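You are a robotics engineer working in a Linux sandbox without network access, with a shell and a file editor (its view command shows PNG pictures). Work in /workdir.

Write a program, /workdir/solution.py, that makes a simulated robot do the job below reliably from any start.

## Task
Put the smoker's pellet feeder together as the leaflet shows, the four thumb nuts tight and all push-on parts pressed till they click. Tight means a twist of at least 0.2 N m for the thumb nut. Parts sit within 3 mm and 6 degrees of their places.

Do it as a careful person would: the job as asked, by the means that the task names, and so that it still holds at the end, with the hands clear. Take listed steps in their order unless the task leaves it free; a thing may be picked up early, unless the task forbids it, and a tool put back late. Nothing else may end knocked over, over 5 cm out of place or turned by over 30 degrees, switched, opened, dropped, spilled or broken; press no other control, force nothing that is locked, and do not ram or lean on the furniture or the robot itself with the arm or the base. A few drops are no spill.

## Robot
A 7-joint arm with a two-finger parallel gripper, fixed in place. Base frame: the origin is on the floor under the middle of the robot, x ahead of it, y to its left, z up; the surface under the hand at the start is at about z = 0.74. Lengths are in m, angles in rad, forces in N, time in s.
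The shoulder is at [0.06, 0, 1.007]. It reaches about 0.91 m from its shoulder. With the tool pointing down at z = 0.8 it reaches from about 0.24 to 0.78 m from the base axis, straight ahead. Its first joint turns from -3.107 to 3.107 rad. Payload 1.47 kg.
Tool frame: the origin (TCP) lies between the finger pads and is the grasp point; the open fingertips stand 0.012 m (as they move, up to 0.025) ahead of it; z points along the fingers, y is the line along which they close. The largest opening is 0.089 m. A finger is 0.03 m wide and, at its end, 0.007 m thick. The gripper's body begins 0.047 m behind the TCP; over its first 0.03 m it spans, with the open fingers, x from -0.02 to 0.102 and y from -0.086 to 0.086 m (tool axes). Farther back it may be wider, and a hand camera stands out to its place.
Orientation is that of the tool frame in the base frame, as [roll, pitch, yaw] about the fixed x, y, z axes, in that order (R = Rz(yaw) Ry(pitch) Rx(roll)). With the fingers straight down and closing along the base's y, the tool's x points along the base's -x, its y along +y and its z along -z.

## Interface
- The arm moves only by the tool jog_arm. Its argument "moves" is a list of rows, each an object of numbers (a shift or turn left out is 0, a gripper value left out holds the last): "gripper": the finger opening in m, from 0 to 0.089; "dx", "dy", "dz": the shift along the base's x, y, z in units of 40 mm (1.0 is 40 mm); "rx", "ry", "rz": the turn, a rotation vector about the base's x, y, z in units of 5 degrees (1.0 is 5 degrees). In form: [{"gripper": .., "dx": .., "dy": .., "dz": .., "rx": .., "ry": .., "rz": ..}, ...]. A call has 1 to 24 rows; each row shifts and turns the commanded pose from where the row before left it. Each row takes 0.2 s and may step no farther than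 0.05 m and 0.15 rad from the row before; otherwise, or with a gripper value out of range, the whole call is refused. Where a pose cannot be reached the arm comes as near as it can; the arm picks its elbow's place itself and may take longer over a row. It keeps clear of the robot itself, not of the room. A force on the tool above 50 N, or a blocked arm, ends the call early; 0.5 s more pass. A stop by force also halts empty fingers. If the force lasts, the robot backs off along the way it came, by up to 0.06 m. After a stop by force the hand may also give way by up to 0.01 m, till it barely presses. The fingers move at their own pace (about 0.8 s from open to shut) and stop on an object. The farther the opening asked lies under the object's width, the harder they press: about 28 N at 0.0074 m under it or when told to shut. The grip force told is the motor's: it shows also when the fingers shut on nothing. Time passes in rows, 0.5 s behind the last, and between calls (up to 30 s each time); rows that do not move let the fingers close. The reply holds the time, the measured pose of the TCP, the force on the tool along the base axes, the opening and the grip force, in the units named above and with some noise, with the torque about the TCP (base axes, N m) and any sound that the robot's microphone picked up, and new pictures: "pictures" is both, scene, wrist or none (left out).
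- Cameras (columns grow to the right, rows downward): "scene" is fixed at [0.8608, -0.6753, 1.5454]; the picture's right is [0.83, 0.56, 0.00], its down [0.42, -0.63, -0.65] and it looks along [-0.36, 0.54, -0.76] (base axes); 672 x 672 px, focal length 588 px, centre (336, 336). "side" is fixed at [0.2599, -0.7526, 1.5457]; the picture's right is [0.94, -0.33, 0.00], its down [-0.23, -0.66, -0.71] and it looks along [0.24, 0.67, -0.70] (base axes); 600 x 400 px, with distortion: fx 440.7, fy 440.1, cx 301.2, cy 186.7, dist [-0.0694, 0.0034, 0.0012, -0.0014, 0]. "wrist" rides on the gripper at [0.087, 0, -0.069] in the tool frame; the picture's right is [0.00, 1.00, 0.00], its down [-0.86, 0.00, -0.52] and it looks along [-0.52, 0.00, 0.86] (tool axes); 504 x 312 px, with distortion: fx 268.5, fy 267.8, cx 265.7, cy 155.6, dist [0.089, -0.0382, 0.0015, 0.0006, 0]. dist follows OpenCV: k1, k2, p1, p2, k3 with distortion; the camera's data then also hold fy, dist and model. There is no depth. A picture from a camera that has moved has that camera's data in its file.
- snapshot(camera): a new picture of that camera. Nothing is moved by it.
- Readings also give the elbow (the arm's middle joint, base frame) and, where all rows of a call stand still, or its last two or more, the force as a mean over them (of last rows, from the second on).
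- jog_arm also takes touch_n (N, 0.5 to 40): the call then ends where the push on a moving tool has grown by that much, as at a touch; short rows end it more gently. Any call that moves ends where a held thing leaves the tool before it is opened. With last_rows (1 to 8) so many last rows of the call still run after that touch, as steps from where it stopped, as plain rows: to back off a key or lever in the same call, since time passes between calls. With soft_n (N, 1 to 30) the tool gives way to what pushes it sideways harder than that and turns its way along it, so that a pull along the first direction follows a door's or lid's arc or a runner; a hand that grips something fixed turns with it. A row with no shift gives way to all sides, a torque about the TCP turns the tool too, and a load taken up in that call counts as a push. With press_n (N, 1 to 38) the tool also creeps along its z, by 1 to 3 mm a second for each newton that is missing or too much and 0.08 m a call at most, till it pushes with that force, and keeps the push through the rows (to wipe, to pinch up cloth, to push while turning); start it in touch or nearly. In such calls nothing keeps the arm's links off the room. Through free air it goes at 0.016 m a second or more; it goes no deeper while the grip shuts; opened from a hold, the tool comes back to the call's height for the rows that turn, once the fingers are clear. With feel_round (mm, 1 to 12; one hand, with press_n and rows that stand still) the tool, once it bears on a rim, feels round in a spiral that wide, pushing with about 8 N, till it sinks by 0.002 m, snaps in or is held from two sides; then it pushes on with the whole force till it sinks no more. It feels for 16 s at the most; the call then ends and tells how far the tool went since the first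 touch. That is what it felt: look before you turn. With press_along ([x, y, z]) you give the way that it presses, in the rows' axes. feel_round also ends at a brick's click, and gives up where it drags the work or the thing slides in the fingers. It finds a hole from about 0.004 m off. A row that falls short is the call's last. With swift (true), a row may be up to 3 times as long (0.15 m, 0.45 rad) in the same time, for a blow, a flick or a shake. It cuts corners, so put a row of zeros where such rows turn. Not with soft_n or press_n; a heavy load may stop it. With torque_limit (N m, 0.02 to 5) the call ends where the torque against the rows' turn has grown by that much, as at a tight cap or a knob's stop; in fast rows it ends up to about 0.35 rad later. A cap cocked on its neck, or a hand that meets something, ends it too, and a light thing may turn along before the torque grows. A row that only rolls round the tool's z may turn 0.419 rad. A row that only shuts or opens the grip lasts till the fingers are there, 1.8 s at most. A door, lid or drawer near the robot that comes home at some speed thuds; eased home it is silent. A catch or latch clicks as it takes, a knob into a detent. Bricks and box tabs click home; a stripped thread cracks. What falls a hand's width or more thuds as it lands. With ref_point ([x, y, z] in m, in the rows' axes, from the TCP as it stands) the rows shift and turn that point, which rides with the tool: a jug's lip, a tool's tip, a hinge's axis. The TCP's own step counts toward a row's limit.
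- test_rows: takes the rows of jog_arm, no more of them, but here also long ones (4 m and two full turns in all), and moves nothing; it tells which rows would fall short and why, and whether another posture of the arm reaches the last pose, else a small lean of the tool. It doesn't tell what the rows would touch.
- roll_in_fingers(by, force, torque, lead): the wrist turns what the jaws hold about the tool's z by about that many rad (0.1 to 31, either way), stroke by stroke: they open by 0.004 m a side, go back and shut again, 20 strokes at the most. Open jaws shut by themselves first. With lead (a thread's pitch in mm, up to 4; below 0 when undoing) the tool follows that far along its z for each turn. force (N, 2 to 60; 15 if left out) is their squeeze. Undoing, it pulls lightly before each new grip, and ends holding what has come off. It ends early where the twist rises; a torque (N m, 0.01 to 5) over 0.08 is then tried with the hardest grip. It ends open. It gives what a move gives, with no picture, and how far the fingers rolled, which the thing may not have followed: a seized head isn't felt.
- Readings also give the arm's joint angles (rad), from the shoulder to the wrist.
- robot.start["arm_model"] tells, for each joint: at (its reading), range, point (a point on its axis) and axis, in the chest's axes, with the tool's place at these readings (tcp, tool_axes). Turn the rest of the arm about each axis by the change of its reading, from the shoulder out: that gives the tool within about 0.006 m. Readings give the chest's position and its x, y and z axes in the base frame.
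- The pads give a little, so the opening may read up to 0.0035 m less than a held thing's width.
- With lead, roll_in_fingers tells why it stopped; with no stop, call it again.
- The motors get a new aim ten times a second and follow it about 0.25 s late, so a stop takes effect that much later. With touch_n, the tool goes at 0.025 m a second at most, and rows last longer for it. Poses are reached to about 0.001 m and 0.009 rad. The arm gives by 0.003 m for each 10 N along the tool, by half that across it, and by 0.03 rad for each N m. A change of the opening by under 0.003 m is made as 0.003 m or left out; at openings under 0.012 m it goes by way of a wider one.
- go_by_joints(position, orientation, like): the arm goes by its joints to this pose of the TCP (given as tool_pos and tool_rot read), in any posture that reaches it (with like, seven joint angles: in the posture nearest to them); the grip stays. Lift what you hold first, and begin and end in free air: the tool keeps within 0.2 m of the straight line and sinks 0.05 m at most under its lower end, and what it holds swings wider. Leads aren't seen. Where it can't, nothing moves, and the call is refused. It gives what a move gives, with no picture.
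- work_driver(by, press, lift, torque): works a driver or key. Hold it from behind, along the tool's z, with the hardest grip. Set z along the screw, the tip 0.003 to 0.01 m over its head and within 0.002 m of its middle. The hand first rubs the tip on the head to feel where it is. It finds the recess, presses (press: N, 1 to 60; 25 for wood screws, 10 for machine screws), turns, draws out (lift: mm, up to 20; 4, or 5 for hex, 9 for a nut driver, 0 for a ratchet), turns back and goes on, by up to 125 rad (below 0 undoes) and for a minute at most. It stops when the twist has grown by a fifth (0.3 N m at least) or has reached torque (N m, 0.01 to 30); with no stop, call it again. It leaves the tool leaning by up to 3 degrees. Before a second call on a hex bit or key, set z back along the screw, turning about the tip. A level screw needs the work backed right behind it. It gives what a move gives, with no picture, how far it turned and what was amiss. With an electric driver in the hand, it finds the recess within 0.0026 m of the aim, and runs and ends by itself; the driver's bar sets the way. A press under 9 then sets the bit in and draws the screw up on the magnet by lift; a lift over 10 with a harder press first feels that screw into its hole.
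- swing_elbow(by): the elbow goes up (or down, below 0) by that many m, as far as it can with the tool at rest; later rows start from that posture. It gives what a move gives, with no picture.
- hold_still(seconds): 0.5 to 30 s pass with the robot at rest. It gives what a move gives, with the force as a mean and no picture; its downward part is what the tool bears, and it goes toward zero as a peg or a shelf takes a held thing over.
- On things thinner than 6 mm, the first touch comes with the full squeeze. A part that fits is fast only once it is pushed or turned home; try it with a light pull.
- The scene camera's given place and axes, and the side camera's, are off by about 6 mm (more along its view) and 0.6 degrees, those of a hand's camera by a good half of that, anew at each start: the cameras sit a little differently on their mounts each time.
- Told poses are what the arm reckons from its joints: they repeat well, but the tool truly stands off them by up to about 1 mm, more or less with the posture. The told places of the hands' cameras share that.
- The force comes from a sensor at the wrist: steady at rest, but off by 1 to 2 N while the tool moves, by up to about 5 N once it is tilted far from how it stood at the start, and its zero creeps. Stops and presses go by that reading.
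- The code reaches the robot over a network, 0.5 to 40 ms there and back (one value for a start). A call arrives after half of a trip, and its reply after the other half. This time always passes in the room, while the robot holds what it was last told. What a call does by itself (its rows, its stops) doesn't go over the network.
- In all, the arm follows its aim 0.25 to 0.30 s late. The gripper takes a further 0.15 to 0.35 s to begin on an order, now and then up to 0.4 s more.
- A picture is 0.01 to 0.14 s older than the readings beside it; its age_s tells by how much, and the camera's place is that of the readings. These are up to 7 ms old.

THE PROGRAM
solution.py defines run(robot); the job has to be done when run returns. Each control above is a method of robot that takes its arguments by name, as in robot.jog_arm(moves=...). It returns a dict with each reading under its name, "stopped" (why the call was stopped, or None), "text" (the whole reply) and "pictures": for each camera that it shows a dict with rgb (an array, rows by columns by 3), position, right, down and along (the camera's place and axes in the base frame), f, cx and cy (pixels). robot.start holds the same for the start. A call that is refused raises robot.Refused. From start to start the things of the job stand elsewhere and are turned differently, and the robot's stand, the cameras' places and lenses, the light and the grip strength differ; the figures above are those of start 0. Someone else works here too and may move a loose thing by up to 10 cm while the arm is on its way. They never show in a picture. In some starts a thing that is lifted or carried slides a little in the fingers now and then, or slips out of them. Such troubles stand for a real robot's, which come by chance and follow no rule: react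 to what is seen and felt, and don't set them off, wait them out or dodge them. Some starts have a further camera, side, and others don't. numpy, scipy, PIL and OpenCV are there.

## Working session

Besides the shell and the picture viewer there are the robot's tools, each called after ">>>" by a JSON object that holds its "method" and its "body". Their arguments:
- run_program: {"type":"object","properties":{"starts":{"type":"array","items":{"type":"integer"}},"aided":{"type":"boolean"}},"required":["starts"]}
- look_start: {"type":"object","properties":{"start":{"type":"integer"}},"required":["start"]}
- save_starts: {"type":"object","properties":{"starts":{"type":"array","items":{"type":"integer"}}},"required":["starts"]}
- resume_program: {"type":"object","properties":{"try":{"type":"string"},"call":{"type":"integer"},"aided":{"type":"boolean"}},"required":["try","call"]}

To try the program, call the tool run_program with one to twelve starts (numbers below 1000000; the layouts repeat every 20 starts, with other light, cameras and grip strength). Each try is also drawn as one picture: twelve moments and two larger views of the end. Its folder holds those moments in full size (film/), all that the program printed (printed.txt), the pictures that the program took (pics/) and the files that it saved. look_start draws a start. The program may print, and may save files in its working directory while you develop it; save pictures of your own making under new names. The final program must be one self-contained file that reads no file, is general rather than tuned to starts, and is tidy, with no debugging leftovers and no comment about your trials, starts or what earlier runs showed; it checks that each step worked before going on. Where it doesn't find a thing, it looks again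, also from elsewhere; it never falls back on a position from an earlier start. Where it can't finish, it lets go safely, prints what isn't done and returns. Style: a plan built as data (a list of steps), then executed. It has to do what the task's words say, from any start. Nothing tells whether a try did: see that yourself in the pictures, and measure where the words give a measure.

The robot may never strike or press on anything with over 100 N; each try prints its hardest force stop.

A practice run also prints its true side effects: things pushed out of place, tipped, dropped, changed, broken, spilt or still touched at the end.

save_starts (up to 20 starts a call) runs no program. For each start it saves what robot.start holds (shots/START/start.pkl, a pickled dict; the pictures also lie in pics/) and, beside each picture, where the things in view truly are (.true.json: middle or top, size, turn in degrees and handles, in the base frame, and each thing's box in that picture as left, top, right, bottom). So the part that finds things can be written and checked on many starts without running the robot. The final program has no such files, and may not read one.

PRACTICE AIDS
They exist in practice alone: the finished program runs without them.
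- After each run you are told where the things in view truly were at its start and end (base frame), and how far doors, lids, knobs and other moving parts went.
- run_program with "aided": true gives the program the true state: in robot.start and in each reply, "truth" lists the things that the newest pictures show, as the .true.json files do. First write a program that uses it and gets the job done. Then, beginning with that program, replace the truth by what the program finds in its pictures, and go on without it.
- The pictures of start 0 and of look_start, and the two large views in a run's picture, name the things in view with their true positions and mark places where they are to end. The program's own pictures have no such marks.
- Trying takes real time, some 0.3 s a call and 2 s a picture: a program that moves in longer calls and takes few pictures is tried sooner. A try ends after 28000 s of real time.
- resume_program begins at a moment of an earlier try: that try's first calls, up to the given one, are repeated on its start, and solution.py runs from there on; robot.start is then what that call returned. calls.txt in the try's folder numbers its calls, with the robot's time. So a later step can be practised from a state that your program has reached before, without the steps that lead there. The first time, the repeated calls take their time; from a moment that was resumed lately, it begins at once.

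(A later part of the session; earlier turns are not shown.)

```bash
cd /workdir; ls; wc -l src/*.py; cat dev/build.sh; cat src/g_job.py
```

```text
dev
pics
runs
shots
solution.py
src
start0
  158 src/a_geometry.py
  169 src/b_parts.py
  243 src/c_vision.py
  138 src/d_search.py
  149 src/e_planning.py
  143 src/f_arm.py
  546 src/g_job.py
 1546 total
#!/bin/bash
# build.sh: dev/core.py only; build.sh dev: solution.py with the log; build.sh final: plain solution.py
cd /workdir/src; python3 - <<'P'
import glob
open('/workdir/dev/core.py','w').write('\n\n\n'.join(open(f).read().strip('\n') for f in sorted(glob.glob('[a-y]_*.py')))+'\n')
P
[ "$1" = dev ] && cat /workdir/dev/core.py /workdir/dev/debug.py > /workdir/solution.py
[ "$1" = final ] && cp /workdir/dev/core.py /workdir/solution.py
true
# ---------------------------------------------------------------- the job

TABLE = 740.0           # about; it is measured at the housing
FOUND = 0.5             # least score of a thing that counts as seen
IN_PLACE = 0.38         # least likeness of the housing's edges where it is taken to be
SURVEY = [(720, a) for a in (-42, -21, 0, 21, 42)] + [(480, a) for a in (50, 25, 0, -25, -50)]
SEARCH_ORDER = (MOTOR, COVER, COWL, *[NUT] * 4, GUARD, CLIP, GRATE, THROAT, POT, AUGER, CAP, FAN,
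                IGNITER)
HOLDER = pose((0, 60, 12))      # the igniter's place on the board
PITCH = 1.0             # of the studs' thread
TIGHT = 0.2             # N m
ATTEMPTS = 10           # for each step


@dataclass
class Step:
    kind: Kind
    seat: np.ndarray = None     # its place in the housing's frame; None to set it aside
    on: Kind = None             # the part that takes it
    lead: float = 0.0           # how far above its seat it stands if it misses its hole
    snug: float = 0.0           # how far above its seat it stands before it is pressed or screwed
    finish: str = "rest"


PLAN = [
    Step(POT, pose((-128, 0, 9)), HOUSING, 7),
    Step(IGNITER, pose((-152, 54, 13)), HOUSING, 30, 1.5, "click"),
    Step(GRATE, pose((-128, 0, 12)), POT, 39),
    Step(AUGER, pose((-5.7, 0, 72), (0, 90, 0)), HOUSING, 11),
    Step(CAP, pose((52, 0, 78)), HOUSING, 7, 1, "click"),
    Step(COVER, pose((-18, 0, 68)), HOUSING, 16),
    Step(NUT, pose((-58, -36, 70)), HOUSING, 13.5, 6.6, "screw"),
    Step(NUT, pose((-58, 36, 70)), HOUSING, 13.5, 6.6, "screw"),
    Step(MOTOR, pose((128, 0, 9)), HOUSING, 16.5),
    Step(NUT, pose((128, -58, 12.5)), HOUSING, 13, 6.6, "screw"),
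    Step(NUT, pose((128, 58, 12.5)), HOUSING, 13, 6.6, "screw"),
    Step(CLIP, pose((80.5, 0, 63.7)), MOTOR, 13.5, 3, "click"),
    Step(FAN, pose((128, 0, 120.5)), MOTOR, 14, 2.5, "click"),
    Step(COWL, pose((128, 0, 117)), MOTOR, 18, 1.5, "click"),
    Step(THROAT, pose((14, 0, 95)), COVER, 11),
    Step(GUARD, pose((14, 0, 131)), THROAT, 16),
]


class Job:
    def __init__(self, robot):
        self.arm = Arm(robot)
        self.camera = Camera(robot.start["pictures"]["wrist"], self.arm.pose)
        self.table = TABLE
        self.assembly = []      # the housing, then the parts fitted so far
        self.fixtures = []      # leaflet, board and cradle
        self.loose = []         # parts that wait on the table
        self.part = None        # the part in work, where it last rested
        self.grasp = None       # how the hand holds it

    def things(self, but=None):
        """All that is known, except the part in work."""
        return [t for t in self.assembly + self.fixtures + self.loose if t is not but]

    def goals(self, step):
        """The poses that the part may have in its seat."""
        every = 3 if step.kind is AUGER else step.kind.period or 15
        turns = range(0, 360, every) if step.on else ()
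        return [self.assembly[0].pose @ step.seat @ spin(turn) for turn in turns]

    def nearest_goal(self, step):
        return min(self.goals(step), key=lambda goal: norm(turn_between(goal, self.part.pose)))

    def in_seat(self, step):
        seat = self.nearest_goal(step)
        off = self.part.pose[:3, 3] - seat[:3, 3]
        turn = norm(turn_between(seat, nearest_alike(self.part, seat)))
        return norm(off[:2]) < 2.5 and off[2] < step.snug + 3 and turn < 5

    # ---- getting about and looking

    def look(self):
        return View(self.camera, self.arm.picture(), self.arm.pose, self.arm.opening)

    def travel(self, goal, opening=None):
        """Goes up and across to above the goal, over everything that stands loose."""
        arm, things = self.arm, self.things()
        boxes = hand_boxes(max(arm.opening, opening or 0))
        if arm.holding:
            points = apply(self.grasp.hold, self.part.shape.points)
            boxes = np.concatenate([boxes, [[points.min(0)], [points.max(0)]]], axis=1)
        elif self.part:
            things.append(self.part)
        ceiling = max([self.table + 60] + [t.top for t in self.loose]) + 15
        for _ in range(2):
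            if arm.cramped:
                arm.unwind()
            path = route(arm.aim, arm.yaw, goal, boxes, cloud_of(things), ceiling)
            if arm.move(*path, settle=2, opening=opening) and not arm.cramped:
                break

    def view_from(self, tool):
        self.travel(tool, opening=89)
        return self.look()

    def view_down(self, place, distance=380):
        yaw = heading(place - SHOULDER) + 180
        return self.view_from(looking_at(place, yaw, -31, distance, self.camera.mount))

    def survey(self, aside):
        """Views of the whole table, from places that are turned aside by this angle."""
        base = pose(SHOULDER * (1, 1, 0))
        return [self.view_down(apply(base @ spin(angle + aside), (far, 0, self.table)))
                for far, angle in SURVEY]

    def find_everything(self):
        for aside in (0, 10, -10):
            views = self.survey(aside)
            self.camera.table_tone = np.median([v.tone[::4, ::4] for v in views], axis=(0, 1, 2))
            housing = best_of(hunt(Thing(HOUSING, pose(TABLE * UP)), views, [], 2))
            if housing and housing.score > FOUND:
                break
        else:
            raise Trouble("the housing isn't to be seen")
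        self.assembly.append(housing)
        leaflet = best_of(hunt(Thing(LEAFLET, pose(TABLE * UP)), views, [housing], 3))
        if leaflet and leaflet.score > FOUND:
            self.fixtures.append(leaflet)
        self.calibrate()
        self.find_laid_out(SEARCH_ORDER, views)

    def calibrate(self):
        """Looks at the housing from all round, to learn how the camera truly sits."""
        housing, views = self.assembly[0], []
        housing.place = np.eye(4)
        middle = housing.pose[:3, 3] + 50 * UP
        ahead = heading(middle - SHOULDER)
        for yaw, tilt in ((180, -25), (270, 0), (180, 0), (90, 0), (20, 0)):
            views.append(self.view_from(
                looking_at(middle, ahead + yaw, tilt, 220, self.camera.mount)))
        housing.pose = fit([housing], views, [20, 20, 2, 0, 0, 20], calibrate=True,
                           reaches=(12, 9, 6, 4, 3, 2, 1.5)) @ housing.pose
        self.table = housing.pose[2, 3]

    def as_laid_out(self, kind):
        return Thing(kind, shifted(kind.stand, self.table * UP))

    def find_laid_out(self, kinds, views):
        for kind, group in itertools.groupby(kinds):
            count = len(list(group))
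            for thing in hunt(self.as_laid_out(kind), views, self.things(), count + 7)[:count]:
                if thing.score > FOUND - 0.08:
                    self.loose.append(thing)
                    self.note_holder(thing, views)

    def note_holder(self, thing, views):
        """Notes the cradle that the auger is laid out on, or the board with the igniter."""
        nuts = [nut.middle for nut in self.loose if nut.kind is NUT]
        if thing.kind is AUGER:
            holder = Thing(CRADLE, thing.pose @ inv(AUGER.stand))
        elif thing.kind is IGNITER and nuts:
            yaw = heading(thing.middle - np.mean(nuts, axis=0)) - 90
            guess = Thing(BOARD, pose(thing.pose[:3, 3]) @ spin(yaw) @ inv(HOLDER))
            holder = polish(guess, views, self.things(), reaches=(12, 9, 6, 4, 3, 2, 1.5))
        else:
            return
        self.fixtures = [t for t in self.fixtures if t.kind is not holder.kind] + [holder]

    def move_assembly(self, motion):
        for thing in self.assembly:
            thing.pose = motion @ thing.pose

    def review(self, views):
        """Seeks anew the housing and the waiting parts, if these views should show them and
        don't."""
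        housing, gone = self.assembly[0], []
        view, others = max(views, key=lambda v: v.merit(housing.middle)), self.things(but=housing)
        if view.frames(housing.middle) and likeness(housing, views, others)[0] < IN_PLACE:
            seen = match_near(housing, view, views, self.fixtures + self.loose, 110)
            if seen.score > FOUND - 0.1:
                self.move_assembly(seen.pose @ inv(housing.pose))
        for thing in self.loose:
            others, skin = self.things(but=thing), apply(thing.pose, thing.shape.skin[:60])
            clear = [view for view in views if view.shows(skin, others).mean() > 0.7]
            if clear and polish(thing, clear, others).score < FOUND - 0.1:
                gone.append(thing)
        self.loose = [thing for thing in self.loose if thing not in gone]
        self.find_laid_out([thing.kind for thing in gone], views)

    def ways_to_look(self, failures):
        """Sets of views: first round where the part was last known to be, then everywhere."""
        if self.part and failures % 3:
            last = self.part.middle * (1, 1, 0)
            yield [self.view_down(last + (0, y, self.table), 330) for y in (-70, 70)]
        for aside in (0, 10):
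            yield self.survey(aside - failures)

    def search(self, step, failed):
        """Finds the part. Places where attempts have failed count for less."""
        def promise(thing):
            doubts = sum(norm(thing.middle - place) < 15 for place in failed)
            return thing.score + 0.04 * (thing.plumb - doubts)

        kind = step.kind
        for views in self.ways_to_look(len(failed)):
            self.review(views)
            known = self.things()
            laid_out = hunt(self.as_laid_out(kind), views, known, 6)
            found = laid_out + hunt_fallen(kind, views, known, self.table)
            for seat, rise in itertools.product(self.goals(step)[:1], {0, step.snug, step.lead}):
                guess = Thing(kind, shifted(seat, rise * UP))
                view = max(views, key=lambda v: v.merit(guess.middle))
                if view.frames(guess.middle):
                    found.append(match_loosely(guess, view, views, known, 5))
            best = max((t for t in found if t.score > FOUND), key=promise, default=None)
            if best:
                self.part = best
                if best in laid_out:
                    self.note_holder(best, views)
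                return
        raise Trouble("it isn't to be seen")

    # ---- taking a part, and putting it down

    def plan(self, step, others):
        """A grasp that gets the part into its seat, or else one that puts it where there is a
        better; None if there is neither."""
        part, kind = self.part, step.kind
        if step.on and (part.plumb or kind in (AUGER, IGNITER)):
            grasp = plan_grasp(part, self.goals(step), others, self.table)
            if grasp:
                return grasp
        spot = free_spot(part, others, self.table)
        for rest in sorted(part.shape.rests(kind.period),
                           key=lambda T: angle_between(T[2, :3], kind.stand[2, :3])):
            goals = [pose(spot) @ spin(yaw) @ rest @ spin(turn) for yaw in range(0, 360, 30)
                     for turn in range(0, 360, kind.period or 15)]
            grasp = plan_grasp(part, goals, others, self.table)
            if grasp:
                grasp.to_seat = False
                return grasp

    def seen_in(self, view, reach):
        """The part as this view shows it, within reach of where it is taken to be."""
        part, others = self.part, self.things()
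        near, far = polish(part, [view], others), match_near(part, view, [view], others, reach)
        seen = far if far.score > near.score + 0.03 else near
        seen.pose = nearest_alike(seen, part.pose)
        return seen

    def approach(self, step):
        """Goes to just above the part and follows small shifts of it; returns the grasp, and
        the views on the way."""
        part = self.part
        for _ in range(3):
            grasp, views = self.plan(step, self.things()), []
            if not grasp:
                raise Blocked("the hand can't get at it")
            for back in (100, 50):
                above = within_reach(backed(part.pose @ inv(grasp.hold), back))
                if views:
                    self.arm.move(above, settle=2)
                else:
                    self.travel(above, grasp.width + ROOM_TO_TAKE)
                views.append(self.look())
                seen = self.seen_in(views[-1], 15)
                if seen.score < FOUND - 0.05:
                    raise Trouble("it isn't where it was")
                moved = norm(seen.middle - part.middle), norm(turn_between(seen.pose, part.pose))
                part.pose = seen.pose
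                if moved[0] > 4 or moved[1] > 6:
                    break
            else:
                return grasp, views
        raise Trouble("it doesn't stay in its place")

    def take(self, grasp, views):
        arm, part, others = self.arm, self.part, self.things()
        spread = [3, 3, 0.4, 0, 0, 4] if part.plumb else [3, 3, 2, 3, 3, 4]
        part.pose = fit([part], views, spread, others, (2, 1.5)) @ part.pose
        tool = part.pose @ inv(grasp.hold)
        arm.align(backed(tool, 35), within=0.9)
        if arm.feel(tool[:3, 2] * 35, 5, step=4):
            arm.move(backed(arm.aim, 40), step=15)
            raise Trouble("the fingers met something on their way down")
        arm.jog([row()] * 2)
        arm.shut()
        views.append(self.look())
        part.pose = fit([part], views, spread, others, (2, 1.5)) @ part.pose
        part.pose = polish(part, views[-1:], others, reaches=(3, 2, 1.5)).pose
        grasp.hold, self.grasp = inv(arm.pose) @ part.pose, grasp
        if not -4 < arm.opening - grasp.width < 1.5 or likeness(part, views[-1:], others)[0] < 0.3:
            self.let_go(ROOM_TO_TAKE)
            raise Trouble("the fingers didn't close on it rightly")

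    def lift(self):
        arm = self.arm
        if arm.feel((within_reach(shifted(arm.aim, 30 * UP)) - arm.aim)[:3, 3], 13, step=5):
            self.let_go()
            raise Trouble("it doesn't come free")

    def held(self):
        return self.part.at(self.arm.pose @ self.grasp.hold)

    def look_holding(self):
        """Takes a view, and corrects the hold if the part has slid between the pads."""
        view, held = self.look(), self.held()

        def merit(thing):
            return likeness(thing, [view])[0]

        slid = held
        for way in (-UP, view.tool[:3, 2]):
            slid = max((held.at(shifted(slid.pose, by * way)) for by in range(-6, 16)), key=merit)
            if held.kind.period:
                slid = max((held.at(turned(slid.pose, by * UP, slid.pose[:3, 3]))
                            for by in range(-9, 10)), key=merit)
        slid.pose = fit([slid], [view], [0, 0, 0.5, 0, 0, bool(held.kind.period)],
                        reaches=(2, 1.5)) @ slid.pose
        swung = slid.at(fit([slid], [view], [3, 0, 3, 0, 5, 0], reaches=(8, 6, 4, 3, 2, 1.5),
                            axes=view.tool[:3, :3]) @ slid.pose)
        for other, margin in ((slid, 0.12), (swung, 0.2)):
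            if merit(other) > merit(held) + margin:
                held = other
        self.grasp.hold = inv(view.tool) @ held.pose
        view.carried = [held]
        return view

    def let_go(self, room=ROOM_TO_LEAVE):
        self.arm.open(self.grasp.width + room)
        self.arm.move(within_reach(backed(self.arm.aim, 45)), step=15, settle=2)

    def put_down(self, goal):
        """Sets the held part down in this pose, outside of the assembly."""
        arm, above = self.arm, shifted(goal, 25 * UP)
        self.lift()
        self.travel(above @ inv(self.grasp.hold))
        self.look_holding()
        arm.align(above @ inv(self.grasp.hold), within=0.9)
        arm.feel(-40 * UP, 4)
        self.part.pose = goal
        self.let_go()

    # ---- fitting a part

    def look_at_seat(self, step, views):
        """Adds a view, corrects by it the pose of what takes the part, and returns the seat."""
        views.append(self.look_holding())
        self.move_assembly(fit(self.assembly, views[-1:], [5, 5, 0, 0, 0, 2], reaches=(6, 4, 2.5)))
        if likeness(self.assembly[0], views[-1:], self.things()[1:])[0] < IN_PLACE:
            raise Trouble("the housing isn't where it was")
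        carrier = next(thing for thing in self.assembly if thing.kind is step.on)
        others = self.things(but=carrier)
        carrier.pose = fit([carrier], views, [1, 1, 0, 0, 0, 0.5], others, (2, 1.5)) @ carrier.pose
        return carrier.pose @ inv(carrier.place) @ self.part.place

    def gap(self, seat):
        return self.held().pose[2, 3] - seat[2, 3]

    def insert(self, step):
        """Carries the held part to its seat and lowers it into that."""
        arm, grasp, views = self.arm, self.grasp, []
        self.part.place = inv(self.assembly[0].pose) @ grasp.goal
        self.lift()
        self.travel(shifted(grasp.goal @ inv(grasp.hold), (step.lead + 30) * UP))
        seat = self.look_at_seat(step, views)
        for _ in range(3):
            arm.move(shifted(seat @ inv(grasp.hold), (step.lead + 7) * UP), step=20, settle=2)
            seat = self.look_at_seat(step, views)
            arm.align(shifted(seat @ inv(grasp.hold), (step.lead + 4) * UP), grasp.hold[:3, 3])
            for force in (3, 8, None, 8):
                if force:
                    arm.push(force, self.gap(seat) + 2)
                else:
                    arm.feel_round()
                if self.gap(seat) < step.snug + 2:
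                    self.part.pose = seat
                    return
        raise Trouble("it doesn't go into its seat")

    def rest(self, step):
        self.arm.push(5, 2)
        self.let_go()

    def click(self, step):
        """Presses the part home in the grip, or else with the shut fingers on its top."""
        arm = self.arm
        if not arm.clicks:
            arm.push(22, step.snug + 2)
        self.let_go()
        if not arm.clicks:
            top = np.r_[self.part.pose[:2, 3], self.part.top + step.snug + 5 + fingertip(0)]
            arm.move(hand_pose(top + 20 * UP, arm.yaw), step=15)
            arm.open(0)
            arm.align(hand_pose(top, arm.yaw))
            arm.feel(-12 * UP, 3)
            for force in (28, 39):
                if not arm.clicks:
                    arm.push(force, step.snug + 2)
            arm.move(shifted(arm.aim, 40 * UP), step=15, settle=2)
        if not arm.clicks:
            raise Trouble("it didn't click")

    def free_swing(self, at, opening):
        """The yaws between which the upright hand can turn at this place."""
        cloud, boxes, yaw, ends = cloud_of(self.things()), hand_boxes(opening), self.arm.yaw, []
        for more in (-2, 2):
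            turn = 0
            while abs(turn) < 90 and clearance(hand_pose(at, yaw + turn + more), boxes, cloud) > 2.6:
                turn += more
            while abs(turn) > 6 and not self.arm.can_turn(turn):
                turn -= 3 * more
            ends.append(yaw + turn)
        if ends[1] - ends[0] < 15:
            raise Trouble("the hand has no room to turn it")
        return ends

    def screw(self, step):
        """Runs the nut down stroke by stroke, then turns on until its twist is high enough."""
        arm, grip = self.arm, step.kind.grips[0]
        seat_height = (self.assembly[0].pose @ step.seat)[2, 3]
        at = np.r_[self.part.pose[:2, 3],
                   seat_height + grip.at[2] + fingertip(grip.width) - grip.depth]
        opening = grip.width + 7
        arm.open(opening)
        arm.move(hand_pose(at, arm.yaw), step=15, settle=2)
        low, high = self.free_swing(at, opening)
        arm.align(hand_pose(at, low))

        count = int((high - low) / 23) + 1
        turn, strokes = (high - low) / count * UP, 24 // (2 * count + 3)
        stroke = [fingers(opening), *count * [row(turn=turn)],
                  fingers(0), *count * [row(turn=-turn)], row()]
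        for _ in range(int((step.snug / PITCH + 3) * 360 / (high - low) / strokes) + 1):
            arm.jog(strokes * stroke, torque_limit=0.15)
            if arm.opening < grip.width - 4 or norm(arm.pose[:2, 3] - at[:2]) > 3:
                self.let_go()
                raise Trouble("the hand doesn't turn it truly")
            if arm.stopped:
                break
        twist = 0
        for margin in (0.06, 0.06, 0.04, 0.02):
            if twist < TIGHT + margin:
                twist = max(twist, self.twist_on(at, low, min(high, low + 45), opening))
        self.let_go()
        if twist < TIGHT + 0.02:
            raise Trouble("the nut doesn't come tight")

    def twist_on(self, at, low, high, opening):
        """Takes a new grip and turns in small steps; returns the highest twist that it felt."""
        arm, twist = self.arm, 0
        arm.open(opening)
        arm.align(hand_pose(at, high))
        unloaded = arm.twist
        arm.jog([fingers(0)])
        while arm.yaw > low + 2 and twist < TIGHT + 0.07:
            arm.move(turned(arm.aim, -3 * UP, at), settle=1)
            twist = max(twist, arm.twist - unloaded)
        return twist

    def confirm(self, step):
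        """Checks in a picture that the part sits in its seat. One that has clicked or come
        tight has been felt to."""
        seen = self.seen_in(self.look(), 3)
        if (seen.score > FOUND - 0.1 and norm(seen.middle - self.part.middle) < 2.5
                and norm(turn_between(seen.pose, self.part.pose)) < 5):
            self.part.pose = seen.pose
        elif step.finish == "rest":
            raise Trouble("it isn't seen to sit in its seat")

    # ---- carrying out a step

    def attempt(self, step):
        """Tells whether the step is done, and the part not only put down for a new grasp."""
        grasp, views = self.approach(step)
        seated = step.on and self.in_seat(step)
        if seated and step.finish == "rest":
            return True
        self.take(grasp, views)
        if not grasp.to_seat:
            self.put_down(grasp.goal)
            return not step.on
        if not seated:
            self.insert(step)
        getattr(self, step.finish)(step)
        self.confirm(step)
        return True

    def make_room(self, step):
        """Sets aside a waiting part that keeps the hand from the one in work."""
        part = self.part
        for other in sorted(self.loose, key=lambda thing: norm(thing.middle - part.middle))[:3]:
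            if self.plan(step, self.things(but=other)):
                self.loose = [other, part] + [thing for thing in self.loose if thing is not other]
                try:
                    self.do(Step(other.kind))
                finally:
                    self.part, self.loose = part, [t for t in self.loose if t is not part]
                return

    def do(self, step):
        """Fits one part. After a trouble it looks where the part is, and goes on from there."""
        arm, trouble, failed = self.arm, None, []
        self.part = next((thing for thing in self.loose if thing.kind is step.kind), None)
        self.loose = [thing for thing in self.loose if thing is not self.part]
        for _ in range(ATTEMPTS):
            try:
                if arm.holding:
                    self.put_down(self.part.pose)
                if isinstance(trouble, Blocked) and step.on:
                    self.make_room(step)
                if trouble or not self.part:
                    self.search(step, failed)
                trouble, arm.clicks = None, 0
                if self.attempt(step):
                    break
            except Trouble as error:
                trouble = error
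                if isinstance(error, Slip):
                    self.part.pose = self.held().pose
                if self.part:
                    failed.append(self.part.middle)
        else:
            raise trouble or Trouble("it can't be turned the right way up")
        if step.on:
            self.part.place = inv(self.assembly[0].pose) @ self.nearest_goal(step)
        (self.assembly if step.on else self.loose).append(self.part)
        self.part = None

    def withdraw(self):
        """Puts back what the hand still holds, and raises the hand."""
        for _ in range(3):
            try:
                if self.arm.holding:
                    self.put_down(self.part.pose)
                return self.arm.move(within_reach(shifted(self.arm.aim, 80 * UP)), settle=2)
            except Trouble as trouble:
                print(f"while withdrawing: {trouble}")


def run(robot):
    job, to_do = Job(robot), list(PLAN)
    try:
        job.find_everything()
        while to_do:
            job.do(to_do[0])
            print(f"{to_do.pop(0).kind.name}: fitted")
    except Trouble as trouble:
        print(f"{to_do[0].kind.name}: {trouble}")
        print("not done:", ", ".join(step.kind.name for step in to_do))
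    job.withdraw()
```

```bash
cd /workdir; cat src/f_arm.py src/e_planning.py
```

```text
# ---------------------------------------------------------------- the arm

HOME = np.array([540.0, 0.0, 1100.0])       # high over everything
AT_EASE = [0, 0.2, 0, 1.4, 0, 1.5, 0]       # joint angles, rad


class Trouble(Exception):
    """Something didn't go as planned; the step may be tried again."""


class Slip(Trouble):
    """The part has left the fingers."""


class Blocked(Trouble):
    """The hand can't get at the part."""


def row(shift=(0, 0, 0), turn=(0, 0, 0)):
    values = np.r_[np.asarray(shift) / 40, np.asarray(turn) / 5].tolist()
    return dict(zip(("dx", "dy", "dz", "rx", "ry", "rz"), values))


def fingers(opening):
    return {"gripper": min(opening, 89) / 1000}


class Arm:
    """The robot's moves, with its readings and the pose that it was last told to take."""

    def __init__(self, robot):
        self.robot, self.clicks, self.holding = robot, 0, False
        self.cramped = False    # whether a joint has come near its stop
        self.read(robot.start)
        self.aim = self.pose

    def read(self, reply):
        self.reply, self.stopped = reply, reply.get("stopped")
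        turn = Rotation.from_euler("xyz", reply["tool_rot"]).as_rotvec(degrees=True)
        self.pose = pose(np.array(reply["tool_pos"]) * 1000, turn)
        self.opening, self.twist = reply["gripper_width"] * 1000, reply["wrist_torque"][2]
        self.clicks += any(sound in str(reply.get("heard")) for sound in ("snap", "click"))
        self.short = any("out of reach" in name for name in reply)
        self.cramped |= self.short or abs(reply["joint angles"][0]) > 2.4

    def call(self, control, **arguments):
        """Makes one move; tells whether it ran to its end."""
        try:
            self.read(control(**arguments))
        except self.robot.Refused as refusal:
            self.aim = self.pose
            raise Trouble(f"a move was refused: {refusal}") from refusal
        if self.stopped or self.short:
            self.aim = self.pose
        if self.holding and (self.opening < 3 or "left the tool" in str(self.stopped)):
            self.holding = False
            raise Slip("it slipped out of the fingers")
        return not (self.stopped or self.short)

    @property
    def yaw(self):
        """The hand's yaw, counted on as the last joint stands."""
        yaw = yaw_and_lean(self.pose)[0]
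        by_joint = heading(self.pose[:3, 3] - SHOULDER) + 180 - np.degrees(
            self.reply["joint angles"][6])
        return yaw + 360 * round((by_joint - yaw) / 360)

    def jog(self, rows, **options):
        return all(self.call(self.robot.jog_arm, moves=rows[first:first + 24], **options)
                   for first in range(0, len(rows), 24))

    def rows_to(self, target, step):
        shift, turn = target[:3, 3] - self.aim[:3, 3], turn_between(self.aim, target)
        count = int(max(norm(shift) / step, norm(turn) / 8.4)) + 1
        self.aim = target
        return [row(shift / count, turn / count)] * count

    def move(self, *path, step=45, settle=0, opening=None):
        """Goes through free air along a path of poses; past the first, the fingers take up
        the opening. Tells whether it got to the end."""
        rows = self.rows_to(path[0], step)
        rest = [r for target in path[1:] for r in self.rows_to(target, step)] + [row()] * settle
        arrived = self.jog(rows + [{**r, **fingers(opening)} if opening else r for r in rest])
        if self.stopped:
            raise Trouble("the arm was stopped on its way")
        if norm(self.pose[:3, 3] - self.aim[:3, 3]) > (2 if settle else 12):
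            self.jog([row()] * 2)
            if norm(self.pose[:3, 3] - self.aim[:3, 3]) > 2:
                self.aim = self.pose
        return arrived

    def unwind(self):
        """Rises, and goes by the joints to a posture in which none is near its stop."""
        self.move(within_reach(shifted(self.aim, (HOME[2] - self.aim[2, 3]) * UP)), settle=2)
        home = spin(180 - self.yaw) @ self.aim
        home = within_reach(shifted(home, HOME - home[:3, 3]))
        self.call(self.robot.go_by_joints, position=(home[:3, 3] / 1000).tolist(), like=AT_EASE,
                  orientation=Rotation.from_matrix(home[:3, :3]).as_euler("xyz").tolist())
        self.aim, self.cramped = self.pose, False

    def align(self, target, tip=(0, 0, 0), within=0.5):
        """Brings the hand to a pose, most exactly so at the point tip of the tool frame."""
        self.move(target, step=15, settle=2)
        for _ in range(3):
            at = apply(self.pose, tip)
            off, turn = apply(target, tip) - at, turn_between(self.pose, target)
            if norm(off[:2]) < within and abs(off[2]) < 1.2 and norm(turn) < 0.8:
                break
            self.move(shifted(turned(self.aim, 0.6 * turn * (norm(turn) >= 0.8), at), 0.6 * off),
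                      step=15, settle=2)
        if norm(self.pose[:3, 3] - target[:3, 3]) > 3:
            raise Trouble("the arm doesn't get there")

    def feel(self, by, force, step=2.0):
        """Moves slowly until it pushes with this force; tells whether it came to that."""
        self.jog(self.rows_to(shifted(self.aim, by), step), touch_n=force)
        return bool(self.stopped)

    def push(self, force, travel):
        """Pushes down. The arm would give way outward, so it is steered a little inward."""
        inward = unit((SHOULDER - self.aim[:3, 3]) * (1, 1, 0))
        give = 0.7 * force
        return self.feel(0.17 * give * inward - (give + travel) * UP, force, step=1.5)

    def feel_round(self):
        """Seeks the hole under the held part, and then eases off."""
        self.jog([row()] * 4, press_n=8, feel_round=3, press_along=[0, 0, -1])
        self.aim = self.pose
        self.feel(-8 * UP, 3)

    def open(self, opening):
        self.holding = False
        self.jog([fingers(opening)])

    def shut(self):
        self.jog([fingers(0)])
        self.holding = self.opening > 3

    def can_turn(self, by):
        return "every row is in reach" in self.robot.test_rows(moves=[row(turn=by * UP)])["text"]

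    def picture(self):
        return self.robot.snapshot(camera="wrist")["pictures"]["wrist"]["rgb"]
# ---------------------------------------------------------------- planning moves

SHOULDER = np.array([60.0, 0.0, 1007.0])
REACH = 636             # greatest stretch that is planned with
DOWN = pose(turn=(0, 180, 0))
TILTS = (0, -10, 10, -17, 17, -25, 25, -35, 35, -45, 45, -55, 55)
ROOM_TO_TAKE, ROOM_TO_LEAVE = 14, 9     # how much wider than a part the fingers open


def hand_pose(at, yaw, tilt=0):
    """Fingers down, turned by yaw, and tilted about the line along which they close."""
    return pose(at) @ spin(yaw) @ pose(turn=(0, -tilt, 0)) @ DOWN


def backed(tool, by):
    return tool @ pose((0, 0, -by))


def stretch(tool):
    """The distance that upper arm and forearm have to span for this pose."""
    wrist = backed(tool, 247)[:3, 3] - SHOULDER
    along = wrist @ tool[:3, 2]
    return np.hypot(along, norm(wrist - along * tool[:3, 2]) - 76)


def within_reach(tool):
    while stretch(tool) > REACH:
        tool = shifted(tool, 3 * unit((SHOULDER - tool[:3, 3]) * (1, 1, 0)))
    return tool


def yaw_and_lean(tool):
    """The yaw as the wrist reaches it without passing its stop, and the lean left over."""
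    M = tool @ DOWN
    middle = heading(tool[:3, 3] - SHOULDER) + 180
    yaw = heading((M[0, 0] + M[1, 1], M[1, 0] - M[0, 1]))
    return middle + (yaw - middle + 180) % 360 - 180, turn_between(np.eye(4), spin(-yaw) @ M)


def wrist_roll(tool):
    return yaw_and_lean(tool)[0] - heading(tool[:3, 3] - SHOULDER) - 180


def looking_at(point, yaw, tilt, distance, mount):
    """The pose of the hand from which its camera looks at a point."""
    tool = hand_pose((0, 0, 0), yaw, tilt)
    return within_reach(shifted(tool, point - apply(tool @ mount, (0, 0, distance))))


def lowest(tool, boxes):
    low, high = boxes
    return tool[2, 3] + np.minimum(low * tool[2, :3], high * tool[2, :3]).sum(1).min()


def clearance(tool, boxes, cloud, enough=25):
    """The least distance between boxes in the tool frame and a cloud of points."""
    low, high = boxes
    points = apply(inv(tool), cloud)
    points = points[((points > low.min(0) - enough) & (points < high.max(0) + enough)).all(1), None]
    gaps = np.maximum(np.maximum(low - points, points - high), 0)
    return np.sqrt((gaps ** 2).sum(2).min(initial=enough ** 2))


def route(start, start_yaw, goal, boxes, cloud, ceiling):
    """Poses that lead across from above the start to above the goal, with the boxes higher
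    than the ceiling and clear of the cloud."""
    (_, lean), (goal_yaw, goal_lean) = yaw_and_lean(start), yaw_and_lean(goal)
    ends = np.r_[start[:3, 3], start_yaw, lean], np.r_[goal[:3, 3], goal_yaw, goal_lean]
    count = 2 + int(max(norm(ends[1][:3] - ends[0][:3]) / 38, abs(goal_yaw - start_yaw) / 7.5))
    line = [pose(p[:3]) @ spin(p[3]) @ pose(turn=p[4:]) @ DOWN for p in np.linspace(*ends, count)]
    for height in ceiling + np.arange(0, 200, 15):
        path = [within_reach(shifted(T, UP * max(0, height - lowest(T, boxes)))) for T in line]
        if all(clearance(T, boxes, cloud) > 12 for T in path):
            break
    return path


@dataclass
class Grasp:
    """A way to take a part, and the pose in which it is then set down."""
    width: float
    hold: np.ndarray        # the part's pose in the tool frame
    goal: np.ndarray
    cost: float = 0.0
    to_seat: bool = True    # else it only turns the part, on the table


def ways_to_take(thing):
    """Poses of the hand on a thing as it rests, each with its grip and tilt."""
    axis, foot = thing.pose[:3, 2], thing.foot
    for tilt, grip in itertools.product(TILTS, thing.kind.grips):
        if grip.across is not None:
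            across = (thing.pose @ spin(grip.across))[:3, 0]
            yaws = heading(across) + np.array([90, -90]) if abs(across[2]) < 0.3 else ()
        elif abs(axis[2]) > 0.99:
            yaws = range(0, 360, 15)
        else:
            yaws = heading(axis) + np.array([0, 180])
        at = apply(thing.pose, grip.at)
        # A tilted pad reaches down with one corner, so that corner is moved toward the part.
        sine, cosine = np.sin(np.radians(tilt)), np.cos(np.radians(tilt))
        past = (min(grip.depth, at[2] - foot - 2) - 15 * (1 - abs(sine)) * abs(sine)) / cosine
        offset = pose((-15 * sine, 0, past - fingertip(grip.width)))
        for yaw in yaws:
            yield hand_pose(at, yaw, tilt) @ offset, grip, tilt


def awkwardness(tool, opening, cloud, table, way_out):
    """How little a pose of the open hand is to be wished for; infinite if it won't do."""
    lean, roll = angle_between(tool[:3, 2], -UP), abs(wrist_roll(tool))
    boxes, far = hand_boxes(opening), max(stretch(tool), stretch(shifted(tool, 30 * UP)))
    if lean > 56 or roll > 170 - lean or far > REACH or lowest(tool, boxes) < table + 1:
        return np.inf
    room = min(clearance(shifted(tool, way_out * k), boxes, cloud) for k in (2, 20, 45))
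    return 40 / room + lean / 10 + roll / 90 + max(0, far - 615) / 5 if room > 2.5 else np.inf


def plan_grasp(thing, goals, others, table):
    """The best way to take the thing to one of the goals, or None."""
    cloud, own = cloud_of(others), cloud_of([thing])
    here, there = (cloud[norm(cloud - p, axis=1) < 250] for p in (thing.middle, goals[0][:3, 3]))
    best, leaving = Grasp(0, None, None, np.inf), {}
    for tool, grip, tilt in ways_to_take(thing):
        cost, opening = grip.cost + 4 * bool(tilt) + abs(tilt) / 3, grip.width + ROOM_TO_TAKE
        if cost + 3 > best.cost or clearance(tool, hand_boxes(opening), own) < 0.5:
            continue
        cost += awkwardness(tool, opening, here, table, -tool[:3, 2])
        hold = inv(tool) @ thing.pose
        for goal in goals if cost < best.cost else ():
            end = goal @ inv(hold)
            key = tuple(np.round(end, 2).flat)
            if key not in leaving:
                leaving[key] = awkwardness(end, grip.width + ROOM_TO_LEAVE, there, table, UP)
            total = cost + leaving[key] + abs(wrist_roll(end) - wrist_roll(tool)) / 90
            if total < best.cost:
                best = Grasp(grip.width, hold, goal, total)
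    return best if best.width else None


def free_spot(thing, others, table):
    """A place on the table, near the thing and easy to reach, with room all round."""
    cloud = cloud_of(others)[::5, :2]

    def drawback(spot):
        room = norm(cloud - spot[:2], axis=1).min() - thing.shape.radius
        return norm(spot - thing.middle) + 20 * max(0, 110 - room)

    return min((apply(spin(angle), (far, 0, table)) for far in range(400, 661, 20)
                for angle in range(-48, 49, 3)), key=drawback)
```

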